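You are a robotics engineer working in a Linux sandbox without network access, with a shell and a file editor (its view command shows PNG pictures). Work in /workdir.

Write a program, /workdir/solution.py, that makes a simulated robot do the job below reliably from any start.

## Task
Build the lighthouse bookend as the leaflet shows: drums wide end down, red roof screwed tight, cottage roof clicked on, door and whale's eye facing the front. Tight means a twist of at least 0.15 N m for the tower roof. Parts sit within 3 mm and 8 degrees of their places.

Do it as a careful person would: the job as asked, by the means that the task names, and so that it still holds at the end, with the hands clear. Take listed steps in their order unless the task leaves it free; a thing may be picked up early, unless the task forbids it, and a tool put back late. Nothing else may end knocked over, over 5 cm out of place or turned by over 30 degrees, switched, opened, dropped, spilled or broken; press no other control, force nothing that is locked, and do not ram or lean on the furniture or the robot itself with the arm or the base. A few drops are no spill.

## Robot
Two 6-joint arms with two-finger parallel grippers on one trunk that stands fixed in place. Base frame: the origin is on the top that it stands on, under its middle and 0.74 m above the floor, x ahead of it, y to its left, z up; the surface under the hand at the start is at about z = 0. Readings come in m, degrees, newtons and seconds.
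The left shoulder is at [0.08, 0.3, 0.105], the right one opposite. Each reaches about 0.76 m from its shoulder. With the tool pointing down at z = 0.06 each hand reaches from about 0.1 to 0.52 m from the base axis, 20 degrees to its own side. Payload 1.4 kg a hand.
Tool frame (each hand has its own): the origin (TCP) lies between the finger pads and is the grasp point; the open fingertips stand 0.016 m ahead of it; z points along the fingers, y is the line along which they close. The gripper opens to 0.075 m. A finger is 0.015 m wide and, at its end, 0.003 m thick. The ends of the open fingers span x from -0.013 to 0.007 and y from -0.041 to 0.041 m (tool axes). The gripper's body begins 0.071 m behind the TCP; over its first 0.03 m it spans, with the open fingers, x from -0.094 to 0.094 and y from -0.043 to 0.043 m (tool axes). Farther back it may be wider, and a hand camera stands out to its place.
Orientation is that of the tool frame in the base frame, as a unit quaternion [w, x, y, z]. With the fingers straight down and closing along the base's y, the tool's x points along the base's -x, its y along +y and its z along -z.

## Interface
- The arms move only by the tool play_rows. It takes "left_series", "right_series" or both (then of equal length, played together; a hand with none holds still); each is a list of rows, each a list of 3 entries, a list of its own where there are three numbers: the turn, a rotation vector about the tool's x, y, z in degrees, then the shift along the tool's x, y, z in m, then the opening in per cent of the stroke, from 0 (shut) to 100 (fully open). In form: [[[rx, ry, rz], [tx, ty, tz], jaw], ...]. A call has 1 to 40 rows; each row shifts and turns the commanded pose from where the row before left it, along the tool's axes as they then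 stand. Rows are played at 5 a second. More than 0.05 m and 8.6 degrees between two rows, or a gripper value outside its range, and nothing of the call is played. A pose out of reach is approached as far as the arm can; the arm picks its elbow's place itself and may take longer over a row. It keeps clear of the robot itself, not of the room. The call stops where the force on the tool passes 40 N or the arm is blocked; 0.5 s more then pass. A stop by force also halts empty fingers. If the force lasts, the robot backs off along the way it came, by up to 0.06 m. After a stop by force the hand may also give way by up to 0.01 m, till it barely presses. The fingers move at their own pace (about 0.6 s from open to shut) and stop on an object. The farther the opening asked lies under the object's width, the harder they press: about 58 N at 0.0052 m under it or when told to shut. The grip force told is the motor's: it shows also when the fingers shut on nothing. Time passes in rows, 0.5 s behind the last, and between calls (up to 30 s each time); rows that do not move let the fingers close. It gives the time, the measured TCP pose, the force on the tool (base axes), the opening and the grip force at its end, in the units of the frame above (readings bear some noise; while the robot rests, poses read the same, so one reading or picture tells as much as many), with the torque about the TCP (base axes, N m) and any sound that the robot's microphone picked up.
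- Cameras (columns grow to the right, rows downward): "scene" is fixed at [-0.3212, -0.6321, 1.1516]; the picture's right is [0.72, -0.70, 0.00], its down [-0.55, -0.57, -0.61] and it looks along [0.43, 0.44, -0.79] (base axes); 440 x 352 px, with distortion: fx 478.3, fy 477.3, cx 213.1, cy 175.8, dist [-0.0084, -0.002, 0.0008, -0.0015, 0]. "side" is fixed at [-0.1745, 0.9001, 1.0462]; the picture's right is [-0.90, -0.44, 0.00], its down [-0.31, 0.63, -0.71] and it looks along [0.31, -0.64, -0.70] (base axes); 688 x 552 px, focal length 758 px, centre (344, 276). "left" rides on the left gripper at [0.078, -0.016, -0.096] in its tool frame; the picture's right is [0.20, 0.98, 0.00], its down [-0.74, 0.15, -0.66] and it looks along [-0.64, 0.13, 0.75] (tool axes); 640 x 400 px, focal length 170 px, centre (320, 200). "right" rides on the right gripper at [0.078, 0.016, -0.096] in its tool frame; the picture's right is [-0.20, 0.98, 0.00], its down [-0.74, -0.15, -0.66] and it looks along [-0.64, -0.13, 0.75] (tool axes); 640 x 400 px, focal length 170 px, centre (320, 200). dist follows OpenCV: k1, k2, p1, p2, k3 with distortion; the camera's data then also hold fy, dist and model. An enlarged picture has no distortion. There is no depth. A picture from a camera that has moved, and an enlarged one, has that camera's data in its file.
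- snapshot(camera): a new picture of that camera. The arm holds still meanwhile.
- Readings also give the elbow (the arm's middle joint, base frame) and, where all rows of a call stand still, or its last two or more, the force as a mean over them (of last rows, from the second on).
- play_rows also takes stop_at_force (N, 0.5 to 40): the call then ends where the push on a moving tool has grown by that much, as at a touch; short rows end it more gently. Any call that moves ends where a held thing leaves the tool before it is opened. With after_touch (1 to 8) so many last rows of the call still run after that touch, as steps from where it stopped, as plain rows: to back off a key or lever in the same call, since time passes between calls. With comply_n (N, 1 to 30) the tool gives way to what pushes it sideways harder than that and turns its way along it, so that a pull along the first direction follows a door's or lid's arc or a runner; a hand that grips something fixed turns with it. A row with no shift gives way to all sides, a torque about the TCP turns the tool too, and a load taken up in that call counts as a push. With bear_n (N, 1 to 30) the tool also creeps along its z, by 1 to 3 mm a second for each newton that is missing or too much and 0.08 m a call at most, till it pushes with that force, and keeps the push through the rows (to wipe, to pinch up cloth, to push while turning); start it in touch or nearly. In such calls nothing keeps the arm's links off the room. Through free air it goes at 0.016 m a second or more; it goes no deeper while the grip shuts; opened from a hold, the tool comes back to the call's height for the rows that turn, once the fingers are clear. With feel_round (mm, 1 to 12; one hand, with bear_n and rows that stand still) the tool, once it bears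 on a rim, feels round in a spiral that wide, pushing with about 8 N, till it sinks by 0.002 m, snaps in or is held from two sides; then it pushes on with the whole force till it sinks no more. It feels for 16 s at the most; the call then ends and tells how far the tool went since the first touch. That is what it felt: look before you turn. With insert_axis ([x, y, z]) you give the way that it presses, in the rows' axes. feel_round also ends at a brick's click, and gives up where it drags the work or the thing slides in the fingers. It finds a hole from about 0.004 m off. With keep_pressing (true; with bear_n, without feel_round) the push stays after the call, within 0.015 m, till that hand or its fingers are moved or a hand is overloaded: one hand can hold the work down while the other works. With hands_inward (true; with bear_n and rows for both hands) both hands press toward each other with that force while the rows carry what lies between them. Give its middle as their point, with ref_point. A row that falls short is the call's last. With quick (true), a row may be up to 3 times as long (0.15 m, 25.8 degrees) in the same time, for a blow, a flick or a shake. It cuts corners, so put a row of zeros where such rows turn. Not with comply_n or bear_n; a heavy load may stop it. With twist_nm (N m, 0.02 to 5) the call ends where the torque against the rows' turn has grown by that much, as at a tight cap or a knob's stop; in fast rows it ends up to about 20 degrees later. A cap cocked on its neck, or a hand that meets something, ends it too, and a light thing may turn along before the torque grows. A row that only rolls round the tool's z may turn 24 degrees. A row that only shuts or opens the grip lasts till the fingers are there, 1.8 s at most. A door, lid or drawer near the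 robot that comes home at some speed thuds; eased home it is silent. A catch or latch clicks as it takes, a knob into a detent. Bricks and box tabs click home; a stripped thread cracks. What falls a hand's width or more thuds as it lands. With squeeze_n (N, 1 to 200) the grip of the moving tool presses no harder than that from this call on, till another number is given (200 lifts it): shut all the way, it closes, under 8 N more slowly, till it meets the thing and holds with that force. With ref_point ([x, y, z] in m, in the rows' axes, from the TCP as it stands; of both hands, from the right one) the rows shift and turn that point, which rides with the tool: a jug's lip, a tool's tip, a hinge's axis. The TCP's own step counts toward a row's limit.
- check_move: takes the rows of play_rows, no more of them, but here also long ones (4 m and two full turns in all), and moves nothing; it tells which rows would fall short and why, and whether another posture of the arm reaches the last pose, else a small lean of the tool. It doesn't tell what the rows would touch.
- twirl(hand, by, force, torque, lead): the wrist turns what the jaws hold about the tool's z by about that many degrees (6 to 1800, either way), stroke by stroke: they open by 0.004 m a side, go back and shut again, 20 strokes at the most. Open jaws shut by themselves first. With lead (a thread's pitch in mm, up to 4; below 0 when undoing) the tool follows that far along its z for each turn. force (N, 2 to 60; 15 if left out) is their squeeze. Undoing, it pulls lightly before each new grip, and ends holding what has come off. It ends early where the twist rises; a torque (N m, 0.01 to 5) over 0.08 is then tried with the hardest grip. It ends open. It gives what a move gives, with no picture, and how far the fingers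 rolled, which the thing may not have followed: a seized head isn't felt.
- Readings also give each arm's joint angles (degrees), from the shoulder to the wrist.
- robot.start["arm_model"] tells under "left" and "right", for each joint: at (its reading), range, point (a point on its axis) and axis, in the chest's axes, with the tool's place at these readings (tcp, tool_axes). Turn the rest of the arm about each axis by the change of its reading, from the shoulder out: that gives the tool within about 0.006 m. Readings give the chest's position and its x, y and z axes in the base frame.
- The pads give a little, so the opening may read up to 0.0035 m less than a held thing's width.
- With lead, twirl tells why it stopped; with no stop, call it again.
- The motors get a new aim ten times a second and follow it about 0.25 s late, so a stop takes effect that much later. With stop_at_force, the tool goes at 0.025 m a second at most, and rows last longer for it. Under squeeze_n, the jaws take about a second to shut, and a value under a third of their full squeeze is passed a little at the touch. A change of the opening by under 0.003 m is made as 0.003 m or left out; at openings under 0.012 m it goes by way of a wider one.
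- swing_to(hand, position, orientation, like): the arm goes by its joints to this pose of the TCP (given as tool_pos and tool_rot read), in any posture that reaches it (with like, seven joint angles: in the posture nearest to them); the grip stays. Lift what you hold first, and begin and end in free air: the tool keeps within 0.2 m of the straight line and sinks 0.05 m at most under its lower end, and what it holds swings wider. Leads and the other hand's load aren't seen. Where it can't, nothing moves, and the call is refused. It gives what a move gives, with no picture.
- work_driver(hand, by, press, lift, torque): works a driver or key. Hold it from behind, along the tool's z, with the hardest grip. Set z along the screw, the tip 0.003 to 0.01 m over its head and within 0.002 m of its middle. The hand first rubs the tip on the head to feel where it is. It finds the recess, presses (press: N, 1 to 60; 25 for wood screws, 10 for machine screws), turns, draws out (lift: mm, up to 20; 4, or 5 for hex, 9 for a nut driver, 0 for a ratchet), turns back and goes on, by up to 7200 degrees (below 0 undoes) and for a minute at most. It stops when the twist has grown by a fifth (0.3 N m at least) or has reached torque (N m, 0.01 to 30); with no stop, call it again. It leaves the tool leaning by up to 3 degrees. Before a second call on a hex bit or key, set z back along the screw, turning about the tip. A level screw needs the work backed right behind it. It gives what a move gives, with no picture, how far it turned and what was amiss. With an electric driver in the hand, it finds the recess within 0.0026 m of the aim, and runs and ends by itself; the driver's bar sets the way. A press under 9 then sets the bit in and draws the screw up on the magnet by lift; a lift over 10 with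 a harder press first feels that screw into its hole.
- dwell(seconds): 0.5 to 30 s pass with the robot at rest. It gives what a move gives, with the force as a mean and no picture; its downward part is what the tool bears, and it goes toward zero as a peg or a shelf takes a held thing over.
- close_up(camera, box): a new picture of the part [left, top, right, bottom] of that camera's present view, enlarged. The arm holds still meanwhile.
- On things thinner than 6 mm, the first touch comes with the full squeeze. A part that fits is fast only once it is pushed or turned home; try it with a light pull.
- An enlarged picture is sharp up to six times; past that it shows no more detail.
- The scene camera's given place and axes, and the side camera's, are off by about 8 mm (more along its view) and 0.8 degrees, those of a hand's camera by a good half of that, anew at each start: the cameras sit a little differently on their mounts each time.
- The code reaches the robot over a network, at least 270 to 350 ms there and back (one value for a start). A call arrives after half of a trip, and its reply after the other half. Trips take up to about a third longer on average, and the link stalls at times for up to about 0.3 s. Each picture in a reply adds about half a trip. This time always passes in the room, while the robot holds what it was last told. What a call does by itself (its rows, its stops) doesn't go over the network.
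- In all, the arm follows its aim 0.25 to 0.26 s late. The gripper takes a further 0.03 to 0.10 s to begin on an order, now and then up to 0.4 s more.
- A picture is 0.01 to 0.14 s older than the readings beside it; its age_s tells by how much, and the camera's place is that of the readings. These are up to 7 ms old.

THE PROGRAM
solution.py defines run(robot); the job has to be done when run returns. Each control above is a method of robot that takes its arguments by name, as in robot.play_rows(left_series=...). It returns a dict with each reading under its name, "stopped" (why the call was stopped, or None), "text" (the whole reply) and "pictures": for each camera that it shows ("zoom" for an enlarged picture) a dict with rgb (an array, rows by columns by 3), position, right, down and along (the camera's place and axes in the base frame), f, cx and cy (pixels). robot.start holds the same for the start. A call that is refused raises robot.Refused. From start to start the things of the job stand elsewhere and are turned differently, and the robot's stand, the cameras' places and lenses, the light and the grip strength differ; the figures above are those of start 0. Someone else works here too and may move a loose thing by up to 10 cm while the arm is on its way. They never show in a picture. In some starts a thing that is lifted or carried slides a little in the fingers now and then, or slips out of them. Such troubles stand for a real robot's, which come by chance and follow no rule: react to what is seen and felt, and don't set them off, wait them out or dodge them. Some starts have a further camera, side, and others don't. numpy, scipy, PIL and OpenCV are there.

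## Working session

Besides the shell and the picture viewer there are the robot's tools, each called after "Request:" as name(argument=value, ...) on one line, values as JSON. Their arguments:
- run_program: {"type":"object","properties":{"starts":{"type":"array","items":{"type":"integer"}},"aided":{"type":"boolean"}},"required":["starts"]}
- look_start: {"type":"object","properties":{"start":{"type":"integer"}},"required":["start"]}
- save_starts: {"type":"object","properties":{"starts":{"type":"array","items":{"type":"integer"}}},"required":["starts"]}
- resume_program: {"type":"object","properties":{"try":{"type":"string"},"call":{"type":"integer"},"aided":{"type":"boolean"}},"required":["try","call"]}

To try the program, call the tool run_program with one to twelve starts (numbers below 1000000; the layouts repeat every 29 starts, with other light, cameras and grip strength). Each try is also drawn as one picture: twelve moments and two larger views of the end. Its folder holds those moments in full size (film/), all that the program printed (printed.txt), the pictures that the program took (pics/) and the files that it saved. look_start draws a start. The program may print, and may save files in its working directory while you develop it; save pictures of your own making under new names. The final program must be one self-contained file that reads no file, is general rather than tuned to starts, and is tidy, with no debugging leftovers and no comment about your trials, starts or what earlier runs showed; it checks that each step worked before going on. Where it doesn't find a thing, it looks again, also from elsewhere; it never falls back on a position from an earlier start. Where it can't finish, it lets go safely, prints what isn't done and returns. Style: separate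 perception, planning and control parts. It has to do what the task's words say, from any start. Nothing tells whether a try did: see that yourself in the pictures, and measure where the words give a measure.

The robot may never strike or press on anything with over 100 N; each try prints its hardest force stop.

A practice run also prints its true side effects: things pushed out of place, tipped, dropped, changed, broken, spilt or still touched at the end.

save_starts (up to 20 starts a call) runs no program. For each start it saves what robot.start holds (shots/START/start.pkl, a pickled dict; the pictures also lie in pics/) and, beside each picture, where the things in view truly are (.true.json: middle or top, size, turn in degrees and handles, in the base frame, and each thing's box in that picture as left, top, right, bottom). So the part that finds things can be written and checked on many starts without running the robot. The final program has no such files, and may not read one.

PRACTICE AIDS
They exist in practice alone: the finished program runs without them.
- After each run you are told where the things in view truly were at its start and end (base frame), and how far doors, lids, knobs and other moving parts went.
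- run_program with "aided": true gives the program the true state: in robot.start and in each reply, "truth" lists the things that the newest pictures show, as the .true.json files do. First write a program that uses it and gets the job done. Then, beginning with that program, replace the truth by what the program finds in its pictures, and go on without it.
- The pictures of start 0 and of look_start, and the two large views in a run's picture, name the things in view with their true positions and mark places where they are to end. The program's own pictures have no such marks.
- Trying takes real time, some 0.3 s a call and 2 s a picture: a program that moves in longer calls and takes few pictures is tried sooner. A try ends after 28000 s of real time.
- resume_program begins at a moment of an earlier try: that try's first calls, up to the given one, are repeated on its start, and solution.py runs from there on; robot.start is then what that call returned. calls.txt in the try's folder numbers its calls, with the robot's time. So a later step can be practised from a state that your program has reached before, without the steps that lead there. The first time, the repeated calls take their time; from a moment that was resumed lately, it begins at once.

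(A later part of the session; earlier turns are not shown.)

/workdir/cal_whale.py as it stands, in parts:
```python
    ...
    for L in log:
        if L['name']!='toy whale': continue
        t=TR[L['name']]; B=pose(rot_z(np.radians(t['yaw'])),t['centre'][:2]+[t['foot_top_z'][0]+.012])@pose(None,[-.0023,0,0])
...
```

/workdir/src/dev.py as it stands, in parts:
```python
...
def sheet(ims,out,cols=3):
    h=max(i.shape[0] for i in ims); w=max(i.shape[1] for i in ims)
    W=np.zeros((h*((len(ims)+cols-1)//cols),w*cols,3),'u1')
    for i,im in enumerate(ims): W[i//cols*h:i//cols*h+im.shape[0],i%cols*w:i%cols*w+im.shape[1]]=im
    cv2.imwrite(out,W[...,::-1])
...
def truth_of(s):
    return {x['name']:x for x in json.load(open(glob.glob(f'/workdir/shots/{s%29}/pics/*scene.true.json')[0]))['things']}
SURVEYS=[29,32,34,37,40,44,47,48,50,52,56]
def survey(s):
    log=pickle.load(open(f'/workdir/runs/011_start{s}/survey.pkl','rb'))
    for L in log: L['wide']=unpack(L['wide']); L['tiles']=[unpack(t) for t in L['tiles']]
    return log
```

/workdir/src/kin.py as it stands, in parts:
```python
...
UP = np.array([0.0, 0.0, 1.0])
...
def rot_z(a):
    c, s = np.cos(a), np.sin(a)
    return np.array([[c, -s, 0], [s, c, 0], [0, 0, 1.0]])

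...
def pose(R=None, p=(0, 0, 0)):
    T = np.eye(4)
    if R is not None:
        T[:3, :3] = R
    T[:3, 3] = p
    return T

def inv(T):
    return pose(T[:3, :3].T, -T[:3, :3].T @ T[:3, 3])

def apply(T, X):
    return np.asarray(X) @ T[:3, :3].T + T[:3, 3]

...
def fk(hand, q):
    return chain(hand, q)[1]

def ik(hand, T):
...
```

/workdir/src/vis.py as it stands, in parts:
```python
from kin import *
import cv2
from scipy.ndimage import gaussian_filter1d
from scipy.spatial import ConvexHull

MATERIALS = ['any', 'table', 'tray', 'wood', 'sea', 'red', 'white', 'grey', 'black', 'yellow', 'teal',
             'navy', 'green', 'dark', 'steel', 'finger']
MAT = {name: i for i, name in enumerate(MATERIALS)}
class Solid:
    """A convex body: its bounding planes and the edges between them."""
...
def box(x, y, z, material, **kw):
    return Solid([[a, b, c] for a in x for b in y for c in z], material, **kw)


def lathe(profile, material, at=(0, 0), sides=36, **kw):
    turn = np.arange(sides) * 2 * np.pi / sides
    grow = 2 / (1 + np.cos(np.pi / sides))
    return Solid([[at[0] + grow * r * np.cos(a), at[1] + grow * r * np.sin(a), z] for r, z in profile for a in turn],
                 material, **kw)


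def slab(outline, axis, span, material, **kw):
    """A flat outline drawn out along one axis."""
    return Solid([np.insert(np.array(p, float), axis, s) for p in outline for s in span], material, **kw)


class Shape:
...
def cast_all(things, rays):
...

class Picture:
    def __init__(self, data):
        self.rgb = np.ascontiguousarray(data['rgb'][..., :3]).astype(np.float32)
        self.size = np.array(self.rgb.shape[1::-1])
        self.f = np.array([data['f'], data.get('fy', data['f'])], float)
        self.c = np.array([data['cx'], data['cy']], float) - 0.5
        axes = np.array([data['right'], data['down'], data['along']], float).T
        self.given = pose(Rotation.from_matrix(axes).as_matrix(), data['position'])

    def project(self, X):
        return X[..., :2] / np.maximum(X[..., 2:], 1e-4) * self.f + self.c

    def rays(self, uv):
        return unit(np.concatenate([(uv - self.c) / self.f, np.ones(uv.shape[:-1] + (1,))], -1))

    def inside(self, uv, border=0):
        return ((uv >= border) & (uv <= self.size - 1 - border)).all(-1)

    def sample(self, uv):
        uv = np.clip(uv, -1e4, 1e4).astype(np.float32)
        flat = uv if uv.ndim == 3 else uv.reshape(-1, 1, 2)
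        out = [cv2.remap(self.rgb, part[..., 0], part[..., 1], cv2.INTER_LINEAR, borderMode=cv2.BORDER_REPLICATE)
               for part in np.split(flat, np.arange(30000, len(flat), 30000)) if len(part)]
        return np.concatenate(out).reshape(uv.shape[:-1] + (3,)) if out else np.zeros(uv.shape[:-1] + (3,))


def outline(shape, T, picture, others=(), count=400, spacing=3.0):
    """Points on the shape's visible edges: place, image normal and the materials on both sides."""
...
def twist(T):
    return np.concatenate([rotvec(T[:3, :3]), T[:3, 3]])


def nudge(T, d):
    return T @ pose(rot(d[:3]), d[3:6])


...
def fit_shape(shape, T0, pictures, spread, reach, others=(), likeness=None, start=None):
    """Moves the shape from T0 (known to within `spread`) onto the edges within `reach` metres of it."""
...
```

View /workdir/tmp/a.png

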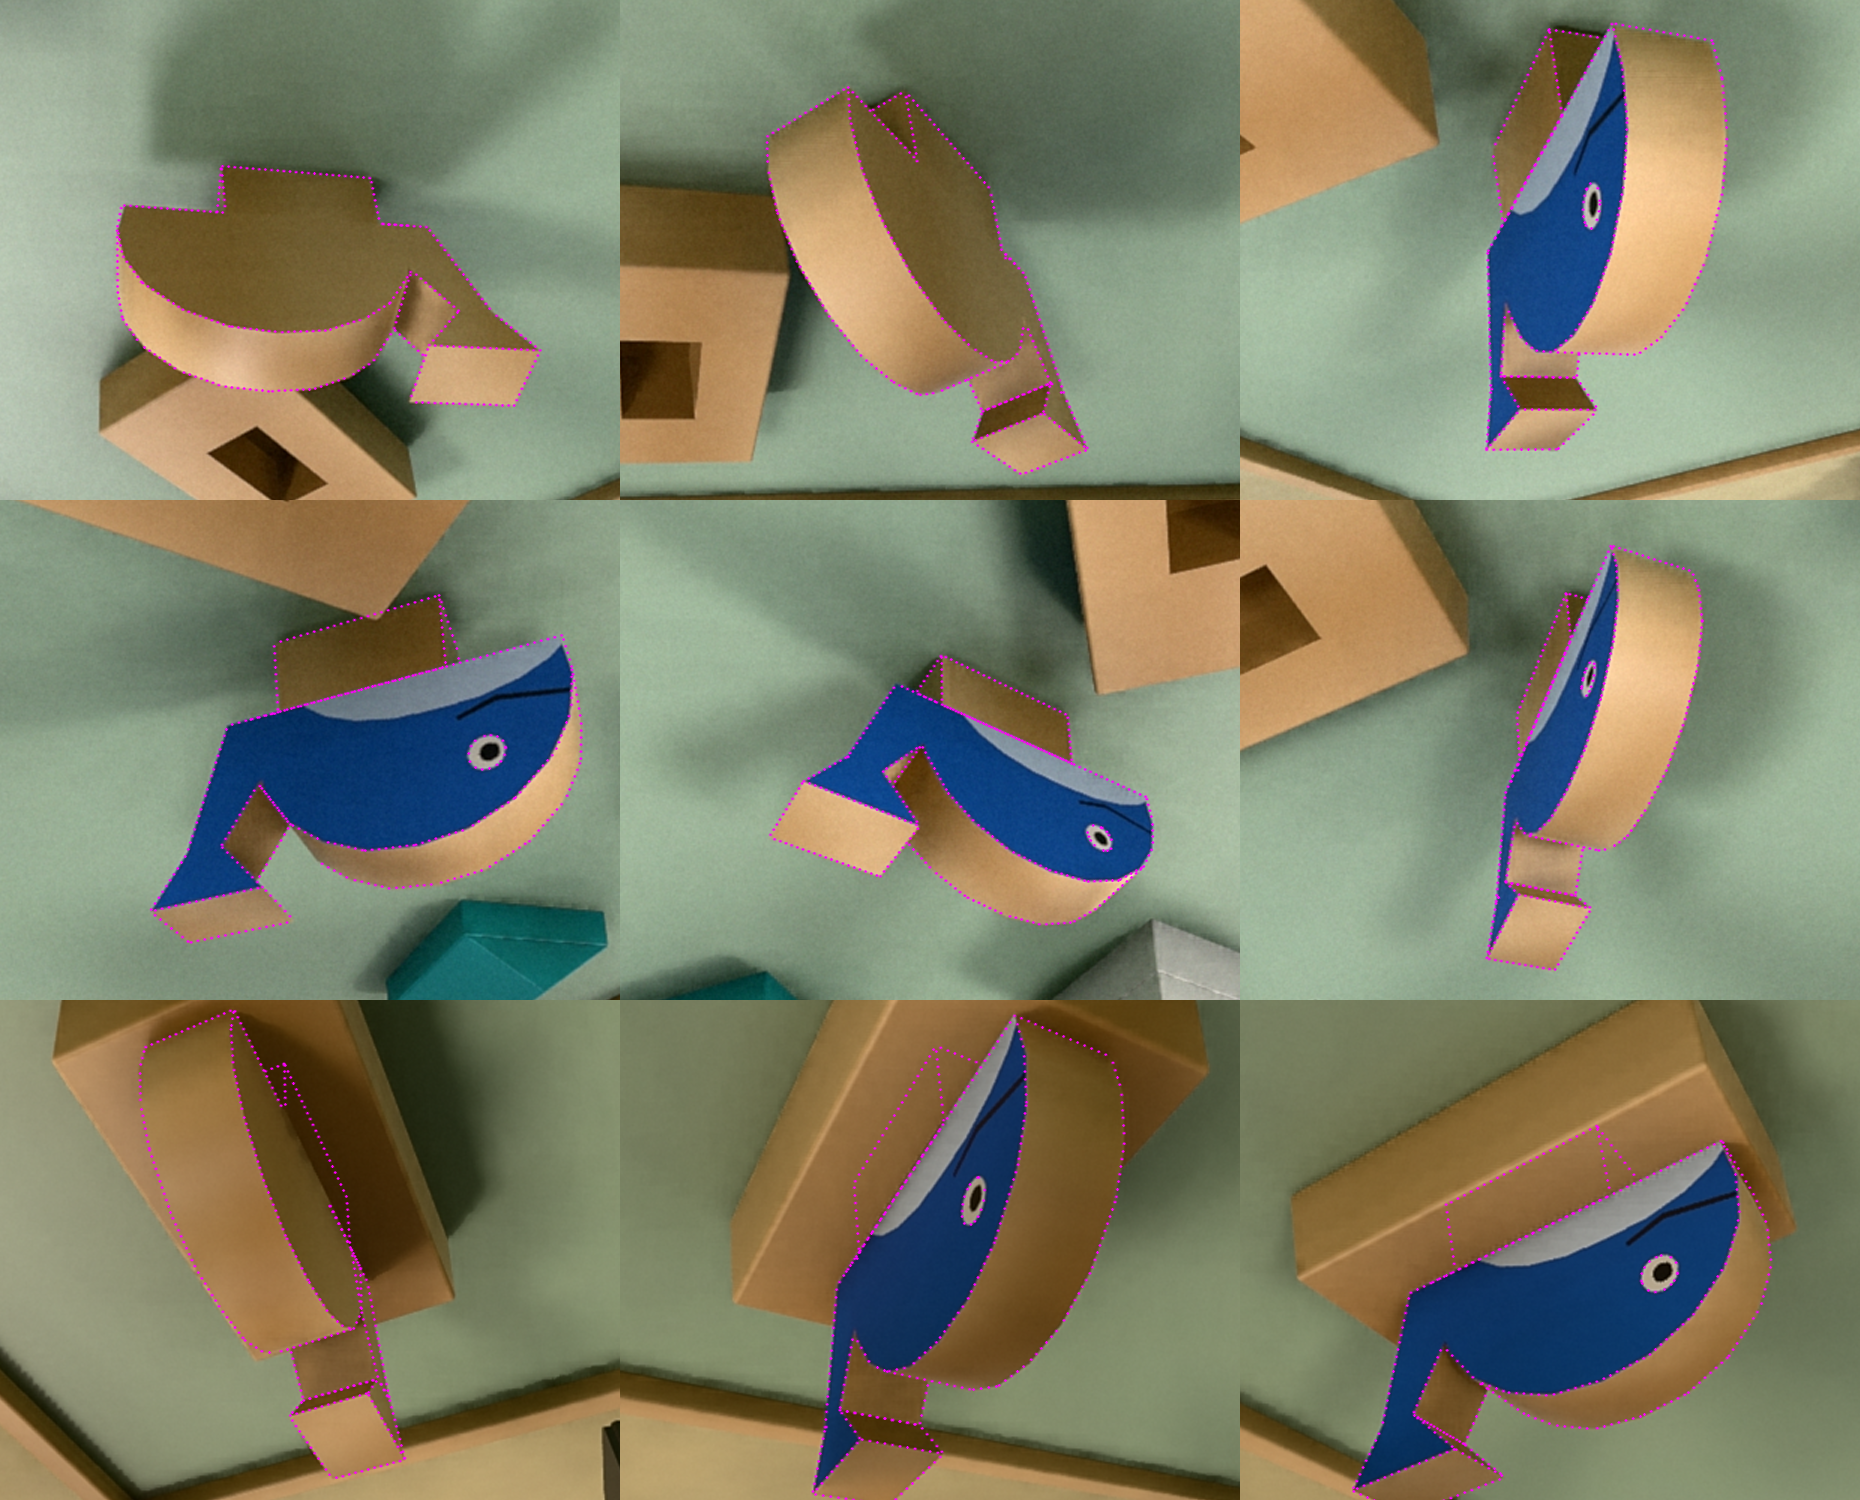

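```bash
cd /workdir; python3 - <<'E'
s=open('src/vis.py').read()
i=s.index('class Picture:')
head=s[:i]; tail=s[i:]
head=head.replace("""MATERIALS = ['any', 'table', 'tray', 'wood', 'sea', 'red', 'white', 'grey', 'black', 'yellow', 'teal',
             'navy', 'green', 'dark', 'steel', 'finger']""","""MATERIALS = ['any', 'table', 'tray', 'wood', 'sea', 'red', 'white', 'grey', 'black', 'yellow', 'teal', 'navy', 'green',
             'plain']""").replace("from scipy.ndimage import gaussian_filter1d\n","")
open('src/solid.py','w').write(head.rstrip()+'\n')
open('src/vis.py','w').write("from shapes import *\nfrom scipy.ndimage import gaussian_filter1d\n\n\n"+tail)
E
cat > src/shapes.py <<'E'
from solid import *

MM = 0.001
FRONT = np.array([0.0, -1.0, 0.0])

# The base's own frame: x along it with the upright at -x, the front at -y, the origin under its middle.
DECK, ROD_TOP = 0.022, 0.166
ROD, SLOT, PEGS = np.array([-0.022, 0.018]), np.array([0.040, -0.038]), np.array([0.066, 0.026])
TRAY_FLOOR = 0.006


def base_shape():
    arc = [(side * (27 + 33 * np.cos(a)), 99 + 33 * np.sin(a)) for side in (-1, 1) for a in np.linspace(0, np.pi / 2, 7)]
    return Shape([
        box((-0.096, 0.112), (-0.06, 0.06), (0.004, DECK), 'sea'),
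        box((-0.112, 0.112), (-0.06, 0.06), (0.0, 0.004), 'plain'),
        slab(np.array(arc + [(-60, 4), (60, 4)]) * MM, 0, (-0.112, -0.096), 'wood'),
        lathe([(0.004, DECK), (0.004, ROD_TOP - 0.003), (0.002, ROD_TOP - 0.0005)], 'plain', ROD, 20),
        box(SLOT[0] + [-0.0122, 0.0122], SLOT[1] + [-0.0062, 0.0062], (DECK, DECK + 5e-5), 'plain', decal=UP),
        *[lathe([(0.003, DECK), (0.003, 0.034)], 'wood', PEGS + [dx, 0], 20) for dx in (-0.012, 0.012)]])


def ring_shape(material, foot, top, height, bevel=0.0006):
    profile = [(foot - bevel, 0), (foot, bevel), (top, height - bevel), (top - bevel, height)]
    return Shape([lathe(profile, material, sides=40),
                  lathe([(0.0043, height), (0.0043, height + 5e-5)], 'plain', sides=20, decal=UP)])


def tower_roof_shape():
    return Shape([lathe([(0.0165, 0), (0.0166, 0.0104)], 'red', sides=40),
                  lathe([(0.0166, 0.0104), (0.0021, 0.0255)], 'red', sides=40),
                  lathe([(0.0033, 0.0255), (0.0033, 0.0275), (0.002, 0.0307), (0.0005, 0.0316)], 'plain', sides=16)])


def cottage_shape():
    wall = (-0.01605, -0.016)
    return Shape([box((-0.022, 0.022), (-0.016, 0.016), (0, 0.0258), 'white'),
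                  lathe([(0.003, 0.0258), (0.003, 0.0323)], 'wood', sides=20),
                  box((-0.005, 0.005), wall, (0.0004, 0.0188), 'green', decal=FRONT),
                  *[box((side * 0.009, side * 0.0171), wall, (0.0107, 0.0198), 'navy', decal=FRONT) for side in (-1, 1)]])


def cottage_roof_shape():
    return Shape([box((-0.025, 0.025), (-0.0191, 0.0191), (0, 0.0085), 'teal'),
                  slab([(-0.0191, 0.0085), (0.0191, 0.0085), (0, 0.0218)], 0, (-0.025, 0.025), 'teal')])


def whale_shape():
    """Origin under the middle of the tenon, tail towards +x, painted side towards -y."""
    body = [(-27.4, 12), (-28.1, 16.9), (-27.4, 22.8), (-24.8, 28.1), (-19.2, 33.1), (-12.8, 35.9), (-5.9, 36.5), (1, 35.8),
            (6.9, 32.9), (11.1, 29.5), (15.6, 22.3), (16.5, 12)]
    stem = [(12.6, 12), (19.8, 12), (26.9, 30.4), (21.6, 30.4), (15.6, 22.3)]
    fluke = [(21.6, 30.4), (26.9, 30.4), (32.9, 37.8), (15.7, 37.8)]
    belly = [(-27.4, 12), (-27.4, 14.5), (-20, 16.6), (-10, 17.2), (0, 15.8), (8.4, 12)]
    eye = [(-16.3 + 2.45 * np.cos(a), 25.9 + 2.45 * np.sin(a)) for a in np.arange(14) * np.pi / 7]
    pieces = [np.array(piece) * MM for piece in (body, stem, fluke)]
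    return Shape([*[slab(piece, 1, (-0.00605, 0.00605), 'wood') for piece in pieces],
                  *[slab(piece, 1, (-0.00609, -0.00605), 'navy', edges=False) for piece in pieces],
                  slab(np.array(belly) * MM, 1, (-0.00613, -0.00605), 'plain', edges=False),
                  slab(np.array(eye) * MM, 1, (-0.00613, -0.00605), 'plain', decal=FRONT),
                  box((-0.012, 0.012), (-0.006, 0.006), (0, 0.012), 'wood', edges=False)])


@lru_cache(maxsize=None)
def finger_shape(gap_mm):
    """Both fingers in the tool frame. A section is z, x from, x to, the inner face's offset and the thickness."""
    sections = np.array([(16, -2.9, 3.2, 0.4, 2.4), (14.8, -8.3, 3.9, 0, 3.0), (-11.7, -31.6, 3.9, 0.8, 6.7),
                         (-50, -75.9, 3.7, 4.7, 18.8), (-64, -92, 3.7, 5.5, 20)])
    solids = []
    for side in (-1, 1):
        corners = [[(x, side * (gap_mm / 2 + inner + t), z) for x in (x0, x1) for t in (0, thick)]
                   for z, x0, x1, inner, thick in sections]
        solids += [Solid(np.vstack(corners[a:b]) * MM, 'black', edges=a < 3) for a, b in ((0, 3), (2, 4), (3, 5))]
    return Shape(solids)


class Part:
    """A piece of the kit. Its frame has z up and its origin under its middle.

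    seat: its origin on the finished base; turns: how many ways round it fits (0 for any);
    pinches: the ways to take it, each a heading in its frame with the width there;
    grip: the lowest and the highest place for the fingertips.
    """

    def __init__(self, name, shape, colours, seat, turns, pinches, grip):
        self.name, self.shape, self.colours = name, shape, [MAT[c] for c in colours]
        self.seat, self.turns, self.pinches, self.grip = pose(None, seat), turns, pinches, grip
        self.height = shape.points[:, 2].max()
        self.radius = np.hypot(*shape.points[:, :2].T).max()
        self.middle = np.array([0, 0, self.height / 2])


def tower_parts():
    parts, level = [], DECK
    for name, colour, foot, top, height, bevel in [
            ('rock disc', 'grey', 28, 27, 14, 0.9), ('large red drum', 'red', 25, 22.75, 24, 0.6),
            ('large white drum', 'white', 22.75, 20.5, 24, 0.6), ('small red drum', 'red', 20.5, 18.75, 20, 0.6),
            ('small white drum', 'white', 18.75, 17, 20, 0.6), ('gallery disc', 'black', 23, 23, 11, 0.6),
            ('lantern drum', 'yellow', 13, 13, 20, 0.6)]:
        shape = ring_shape(colour, foot * MM, top * MM, height * MM, bevel * MM)
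        parts.append(Part(name, shape, [colour], [*ROD, level], 0, [(0, 2 * foot * MM)], (0.002, 0.25 * height * MM)))
        level += height * MM
    return parts, Part('tower roof', tower_roof_shape(), ['red'], [*ROD, level], 0, [(0, 0.033)], (0.002, 0.002))


BASE = Part('base', base_shape(), ['sea'], [0, 0, 0], 1, [], None)
WHALE = Part('whale', whale_shape(), ['wood', 'navy'], [*SLOT, DECK - 0.012], 1, [(0, 0.012), (np.pi, 0.012)], (0.017, 0.017))
COTTAGE = Part('cottage', cottage_shape(), ['white'], [*PEGS, DECK], 1,
               [(k * np.pi / 2, (0.032, 0.044)[k % 2]) for k in range(4)], (0.008, 0.008))
COTTAGE_ROOF = Part('cottage roof', cottage_roof_shape(), ['teal'], [*PEGS, DECK + 0.026], 2,
                    [(k * np.pi / 2, (0.038, 0.050)[k % 2]) for k in range(4)], (0.002, 0.002))
RINGS, TOWER_ROOF = tower_parts()
PARTS = [WHALE, COTTAGE, COTTAGE_ROOF, *RINGS, TOWER_ROOF]
E
sed -i 's/^import cv2$/import cv2\nfrom functools import lru_cache/' src/solid.py
cat >> src/kin.py <<'E'

def camera_mount(hand):
    side = 1 if hand == 'left' else -1
    axes = [[0.2028 * side, -0.7385, -0.643], [0.9792, 0.153 * side, 0.1331 * side], [0, -0.6566, 0.7542]]
    return pose(Rotation.from_matrix(axes).as_matrix(), [0.078, -0.016 * side, -0.0957])
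E
cat > /tmp/s5.py <<'E'
import sys; sys.path.insert(0,'/workdir/src')
from dev import *
for s in (29,32,44):
    for L in survey(s)[:3]:
        w=L['wide']['rgb'].astype(float)
        print(s,[ (t['rgb'].mean((0,1))/w[y:y+134,x:x+214].mean((0,1))).round(2).tolist() for t,(y,x) in zip(L['tiles'][:3],[(0,0),(0,213),(0,426)])])
E
python3 /tmp/s5.py
```

```text
29 [[1.09, 1.1, 1.11], [0.96, 0.96, 0.96], [0.95, 0.95, 0.95]]
29 [[1.01, 1.01, 1.01], [0.97, 0.97, 0.97], [0.97, 0.97, 0.96]]
29 [[0.97, 0.98, 0.97], [1.06, 1.06, 1.06], [1.02, 1.02, 1.01]]
32 [[1.13, 1.13, 1.15], [1.11, 1.11, 1.12], [1.07, 1.07, 1.07]]
32 [[0.96, 0.96, 0.96], [1.06, 1.05, 1.06], [1.04, 1.04, 1.05]]
32 [[1.15, 1.14, 1.15], [1.12, 1.12, 1.13], [1.07, 1.07, 1.07]]
44 [[1.1, 1.1, 1.11], [0.95, 0.95, 0.94], [0.99, 0.99, 0.99]]
44 [[1.04, 1.04, 1.04], [0.97, 0.97, 0.98], [0.87, 0.86, 0.86]]
44 [[1.14, 1.14, 1.14], [1.1, 1.1, 1.11], [1.13, 1.13, 1.14]]
```

```bash
cd /workdir; cat > src/calib.py <<'E'
from vis import *

HANDS = ('left', 'right')


def adjoint(T):
    """Carries a small motion (turn, shift) from the frame T into the frame that T is given in."""
    R, p = T[:3, :3], T[:3, 3]
    return np.block([[R, np.zeros((3, 3))], [np.cross(p, R.T).T, R]])


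def upright(x, y, z, yaw):
    return pose(rot_z(yaw), [x, y, z])


def yaw_of(T):
    return float(np.arctan2(T[1, 0], T[0, 0]))


class Calibration:
    """A Kalman filter over each arm's joint offsets and camera mount, and the place of the base."""

    OWN = {'left': slice(0, 12), 'right': slice(12, 24)}
    SLACK = np.diag(np.square([0.006] * 3 + [0.0025] * 3))

    def __init__(self):
        self.state = np.zeros(27)
        self.covariance = np.diag(np.square(np.tile([0.025, 0.02, 0.025, 0.04, 0.035, 0.04] + [0.006] * 3 + [0.005] * 3, 2)
                                            .tolist() + [1.0] * 3))

    def offsets(self, hand):
        return self.state[self.OWN[hand]][:6]

    def mount(self, hand, state=None):
        return nudge(camera_mount(hand), (self.state if state is None else state)[self.OWN[hand]][6:])

    def camera(self, hand, q, state=None):
        state = self.state if state is None else state
        return fk(hand, q + state[self.OWN[hand]][:6]) @ self.mount(hand, state)

    def base(self, state=None):
        x, y, yaw = (self.state if state is None else state)[24:]
        return upright(x, y, 0.0, yaw)

    def put_base(self, T, spread=0.1):
        self.state[24:] = T[0, 3], T[1, 3], yaw_of(T)
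        self.covariance[24:], self.covariance[:, 24:] = 0.0, 0.0
        self.loosen_base(spread)

    def loosen_base(self, spread):
        self.covariance[24:, 24:] += np.diag(np.square([spread, spread, 8 * spread]))

    def slope(self, predict, state):
        here = inv(predict(state))
        return np.array([twist(here @ predict(state + 1e-5 * e)) / 1e-5 for e in np.eye(27)]).T

    def doubt(self, hand, q):
        """Covariance of the camera's pose, in its own axes."""
        H = self.slope(lambda state: self.camera(hand, q, state), self.state)
        return H @ self.covariance @ H.T + self.SLACK

    def absorb(self, predict, fit, slack):
        """Takes in one fitted pose, unless it is at odds with the rest. Tells whether it did."""
        carry = adjoint(inv(fit.T))
        noise = np.linalg.inv(fit.information / 4 + np.eye(6)) + carry @ slack @ carry.T
        state = self.state
        for _ in range(3):
            H = self.slope(predict, state)
            surprise = twist(inv(predict(state)) @ fit.T) + H @ (state - self.state)
            weight = np.linalg.inv(H @ self.covariance @ H.T + noise)
            gain = self.covariance @ H.T @ weight
            state = self.state + gain @ surprise
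        if surprise @ weight @ surprise > 40:
            return False
        self.state, self.covariance = state, self.covariance - gain @ H @ self.covariance
        self.covariance = (self.covariance + self.covariance.T) / 2
        return True

    def see_base(self, hand, q, fit):
        return self.absorb(lambda state: inv(self.camera(hand, q, state)) @ self.base(state), fit, self.SLACK)

    def see_fingers(self, hand, fit):
        return self.absorb(lambda state: inv(self.mount(hand, state)), fit, np.diag(np.square([0.002] * 3 + [0.0007] * 3)))
E
sed -i '1s/.*/from calib import */' src/dev.py
cat >> src/dev.py <<'E'
NAMES={'base':'bookend base','whale':'toy whale','cottage':'toy cottage'}
def true_pose(TR,part):
    t=TR[NAMES.get(part.name,part.name)]
    T=upright(*t['centre'][:2],t['foot_top_z'][0],np.radians(t['yaw']))
    return T@pose(None,[-.0024,0,0]) if part is WHALE else T
def joints_of(h,pic): return ik(h,pic.given@inv(camera_mount(h)))
E
cat > label.py <<'E'
import sys; sys.path.insert(0,'src')
from dev import *
out={}
for s in SURVEYS:
    if s==48: continue
    TR=truth_of(s); log=survey(s); cal=Calibration(); B=true_pose(TR,BASE); cal.put_base(B,0.0005); info=[]
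    for L in log: L['pic']=Picture(L['wide']); L['q']=joints_of(L['h'],L['pic']); L['T']=[Picture(t) for t in L['tiles']]
    for h in HANDS:
        fs=[]
        for L in log:
            if L['h']!=h: continue
            sh=finger_shape(75); T0=inv(cal.mount(h)); pic=L['T'][4]
            lk=lambda c,m:np.where(m>0,c.max(-1)<75,c.max(-1)>60)
            fs.append(max((fit_shape(sh,T0,[pic],[.005]*3+[.005]*3,r,likeness=lk) for r in(.006,.012)),key=lambda f:f.found))
        f=max(fs,key=lambda f:f.found); cal.see_fingers(h,f); print(s,h,'fing %.2f'%f.found,twist(inv(T0)@f.T)*[57,57,57,1e3,1e3,1e3])
    for rep in range(2):
      for L in log:
        if L.get('done'): continue
        h=L['h']; T0=inv(cal.camera(h,L['q']))@B; oth=[(finger_shape(75),inv(cal.mount(h)))]
        if len(outline(BASE.shape,T0,L['pic'],oth)[0])<100: continue
        A=adjoint(inv(T0)); cov=A@cal.doubt(h,L['q'])@A.T
        lk=lambda c,m:np.where(m==MAT['sea'],c[...,2]>c[...,0]*1.2,c[...,2]<c[...,0]*1.3)
        f=max((fit_shape(BASE.shape,T0,[L['pic']],cov,r,oth,lk) for r in(.01,.02,.04)),key=lambda f:f.found)
        if f.found>.6: L['done']=cal.see_base(h,L['q'],f)
        if rep==1 or L.get('done'): info.append('%.2f%s'%(f.found,'' if L.get('done') else '!'))
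    print(info)
    for L in log:
        h=L['h']; C=cal.camera(h,L['q']); oth=[(finger_shape(75),inv(cal.mount(h)))]
        things=[(p,inv(C)@true_pose(TR,p)) for p in [BASE]+PARTS]; cols=out.setdefault((s,h),{})
        for p,T0 in things:
            rest=oth+[(o.shape,T) for o,T in things if o is not p and T[2,3]>0]
            if T0[2,3]<.05 or np.linalg.norm(T0[:3,3])>.55: continue
            u=L['pic'].project(apply(T0,p.middle))
            if not(0<u[0]<639 and 0<u[1]<266): continue
            pic=L['pic'] if p is BASE else L['T'][int(u[1]//133)*3+int(u[0]//213)]
            f=fit_shape(p.shape,T0,[pic],[.01]*3+[.004]*3,.007,rest)
            if f.found<.55 or f.count<30: continue
            uv=pic.project(apply(f.T,p.shape.points)); g=np.random.uniform(np.maximum(uv.min(0),0),np.minimum(uv.max(0),[639,399]),(600,2))
            ms=[cast_all([(p.shape,f.T)],pic.rays(g+d)) for d in([0,0],[2,2],[-2,2],[2,-2],[-2,-2])]
            ok=np.all([m[1]==ms[0][1] for m in ms],0)&(cast_all(rest,pic.rays(g))[0]>ms[0][0])
            for m in set(ms[0][1][ok]): cols.setdefault(MATERIALS[m],[]).append(pic.sample(g[ok&(ms[0][1]==m)][:100]))
        g=np.random.uniform([0,0],[639,266],(1500,2)); pic=L['pic']; d=pic.rays(g)@C[:3,:3].T; G=C[:3,3]-d*(C[2,3]/np.minimum(d[:,2],-1e-3))[:,None]
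        free=np.all([np.isinf(cast_all(oth+[(o.shape,T) for o,T in things],pic.rays(g+e))[0]) for e in([5,5],[-5,5],[5,-5],[-5,-5])],0)
        tr=[np.abs(apply(inv(upright(*TR[n]['centre'],np.radians(TR[n]['yaw']))),G)[:,:2])-[.135,.155] for n in('tower tray','island tray')]
        inn=np.min([t.max(1) for t in tr],0); far=np.linalg.norm(G[:,:2]-TR['toy whale']['centre'][:2],axis=1)>.11
        cols.setdefault('tray',[]).append(pic.sample(g[free&(inn<-.025)&far&(G[:,0]>.2)])); cols.setdefault('table',[]).append(pic.sample(g[free&(inn>.02)&(G[:,0]>.2)&(G[:,0]<.46)&(np.abs(G[:,1])<.6)]))
        g=np.random.uniform([250,200],[400,290],(100,2)); cols.setdefault('finger',[]).append(pic.sample(g[np.all([np.isfinite(cast_all(oth,pic.rays(g+e))[0]) for e in([3,3],[-3,3],[3,-3],[-3,-3])],0)]))
pickle.dump({k:{m:np.vstack(v) for m,v in c.items()} for k,c in out.items()},open('tmp/colours.pkl','wb'))
E
time python3 label.py
```

```text
29 left fing 0.85 [ 0.1  -0.2   0.01  0.06  0.08  2.23]
29 right fing 0.72 [ 0.26 -0.22 -0.04  7.45 -9.04 -7.91]
['0.85', '0.78', '0.85', '0.87', '0.91', '0.91']
32 left fing 0.82 [-0.05 -0.19  0.    2.29  1.28  1.44]
32 right fing 0.91 [ 0.2  -0.08 -0.21  4.88  2.45 -4.37]
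['0.82', '0.73', '0.69', '0.85', '0.81', '0.80', '0.49!', '0.34!']
34 left fing 0.85 [-0.05  0.03 -0.04 -2.77  3.31  1.29]
34 right fing 0.82 [ 0.09 -0.28 -0.05  8.6  -2.28 -0.17]
['0.88', '0.75', '0.73', '0.86', '0.88', '0.89', '0.78', '0.50!']
37 left fing 0.82 [ 0.33 -0.14 -0.2   7.18  2.23  1.4 ]
37 right fing 0.79 [ 0.17 -0.27  0.04  5.15 -3.51  2.75]
['0.83', '0.84', '0.81', '0.85', '0.92', '0.17!', '0.35!', '0.21!']
40 left fing 0.84 [ 0.24 -0.15 -0.17  3.36 -1.56  1.93]
40 right fing 0.79 [ 0.11 -0.19  0.05 -4.83 -1.73  9.16]
['0.89', '0.80', '0.83', '0.91', '0.81', '0.83', '0.75']
44 left fing 0.88 [ 0.11 -0.22 -0.09 -4.67 -3.16  2.67]
44 right fing 0.81 [ 0.09 -0.23 -0.11  4.    6.65  0.18]
['0.88', '0.93', '0.76', '0.81', '0.89', '0.71', '0.85', '0.93']
47 left fing 0.84 [ 0.25 -0.16 -0.17 -6.23 -0.11  8.8 ]
47 right fing 0.80 [-0.05 -0.2  -0.04 -1.38 -3.87 -1.19]
['0.69', '0.75', '0.86', '0.75', '0.91', '0.74', '0.78', '0.51!']
50 left fing 0.85 [ 0.08 -0.16 -0.05 -2.48  2.06 -1.78]
50 right fing 0.73 [-0.39 -0.17  0.14  9.46  1.99 -4.25]
['0.84', '0.73', '0.67', '0.73', '0.87', '0.70', '0.83']
52 left fing 0.84 [-0.02 -0.2  -0.1  -1.83  4.71  1.17]
52 right fing 0.80 [-0.13 -0.17  0.04 -0.19  1.93  2.87]
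['0.89', '0.83', '0.85', '0.84', '0.84', '0.73', '0.83', '0.84']
56 left fing 0.80 [ 0.22 -0.07 -0.23 10.93  5.25 -6.7 ]
56 right fing 0.84 [ 0.48 -0.08 -0.37  4.63 -0.81 -3.17]
['0.81', '0.89', '0.68', '0.87', '0.78', '0.83', '0.88']
real	0m34.827s
user	0m34.407s
sys	0m0.314s
```

```bash
cd /workdir; python3 - <<'E'
s=open('src/shapes.py').read()
s=s.replace("""[(16, -2.9, 3.2, 0.4, 2.4), (14.8, -8.3, 3.9, 0, 3.0), (-11.7, -31.6, 3.9, 0.8, 6.7),
                         (-50, -75.9, 3.7, 4.7, 18.8), (-64, -92, 3.7, 5.5, 20)]""","""[(16, -0.4, 5.7, 0.4, 2.4), (14.8, -5.8, 6.4, 0, 3.0), (-11.7, -29.1, 6.4, 0.8, 6.7),
                         (-50, -73.4, 6.2, 4.7, 18.8), (-64, -90, 6.2, 5.5, 20)]""")
open('src/shapes.py','w').write(s)
E
cat > /tmp/s6.py <<'E'
import sys; sys.path.insert(0,'/workdir/src')
from dev import *
D=pickle.load(open('tmp/colours.pkl','rb'))
def feat(c): x=np.log(c+15); return np.stack([x[...,0]-x[...,1],x[...,2]-x[...,1],x.mean(-1)],-1)
print(np.array([np.median(feat(c['table']),0) for c in D.values()]).T)
im=np.full((900,1800,3),255,'u1'); A={}
col=dict(table=(200,190,0),tray=(0,200,100),wood=(200,110,30),sea=(60,160,255),red=(255,0,0),white=(255,0,255),grey=(120,120,120),black=(0,0,0),yellow=(255,220,0),teal=(0,150,150),navy=(0,0,200),green=(0,110,0),finger=(90,0,90))
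for k,c in D.items():
    ref=np.median(feat(c['table']),0)*[1,1,0]
    for m in col:
        if m in c and len(c[m]):
            f=feat(c[m])-ref; f=f[np.random.permutation(len(f))[:250]]; A.setdefault(m,[]).append(f)
for m in A:
    f=A[m]=np.vstack(A[m]); print('%-7s'%m,len(f),np.percentile(f,[2,50,98],axis=0).T.ravel())
    for a in f[np.random.permutation(len(f))[:900]]:
        cv2.circle(im,(int(400+a[0]*290),int(450-a[1]*330)),1,col[m],-1); cv2.circle(im,(int(1350+a[1]*330),int(900-(a[2]-2.8)*300)),1,col[m],-1)
pickle.dump(A,open('tmp/feat.pkl','wb')); sheet([im],'tmp/a.png',1)
E
python3 /tmp/s6.py
```

```text
[[ 0.11  0.1   0.03  0.01  0.06  0.03  0.07  0.07  0.1   0.08  0.08  0.07  0.12  0.1   0.08  0.05  0.04  0.08  0.07  0.04]
 [-0.31 -0.33 -0.21 -0.21 -0.31 -0.26 -0.32 -0.31 -0.31 -0.29 -0.27 -0.28 -0.32 -0.31 -0.21 -0.21 -0.29 -0.31 -0.29 -0.26]
 [ 5.28  5.11  5.09  4.99  5.24  5.3   5.18  4.88  5.22  5.04  5.11  5.25  5.17  5.09  5.26  5.11  5.16  5.28  5.11  5.05]]
table   4986 [-0.12  0.    0.23 -0.43  0.    0.27  4.02  5.13  5.38]
tray    4491 [-0.23 -0.2  -0.18  0.07  0.1   0.12  4.67  5.04  5.27]
wood    3707 [ 0.08  0.13  0.2  -0.41 -0.12  0.    4.25  4.94  5.33]
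sea     3600 [-0.59 -0.45 -0.35  0.38  0.44  0.47  4.35  4.87  5.16]
red     2900 [ 0.57  1.09  1.28 -0.44 -0.04  0.21  3.71  4.3   4.91]
white   4150 [-0.09 -0.04 -0.02  0.12  0.21  0.24  4.65  5.35  5.57]
grey    2200 [-0.19 -0.08 -0.02  0.11  0.3   0.33  3.67  4.86  5.  ]
black   1500 [-0.21 -0.03  0.08 -0.45  0.26  0.42  3.37  3.9   4.47]
yellow  2000 [ 0.1   0.15  0.24 -1.77 -1.26 -0.6   3.81  4.59  5.01]
finger  2670 [-0.23 -0.04  0.08 -0.3   0.12  0.32  3.22  3.74  4.23]
teal    3000 [-1.67 -1.05 -0.51  0.19  0.27  0.29  3.92  4.69  5.24]
navy    535 [-1.24 -0.79 -0.35  0.54  0.85  0.9   3.85  4.28  4.65]
green   75 [-1.29 -1.06 -0.23 -0.8  -0.59  0.04  3.93  4.16  4.86]
```

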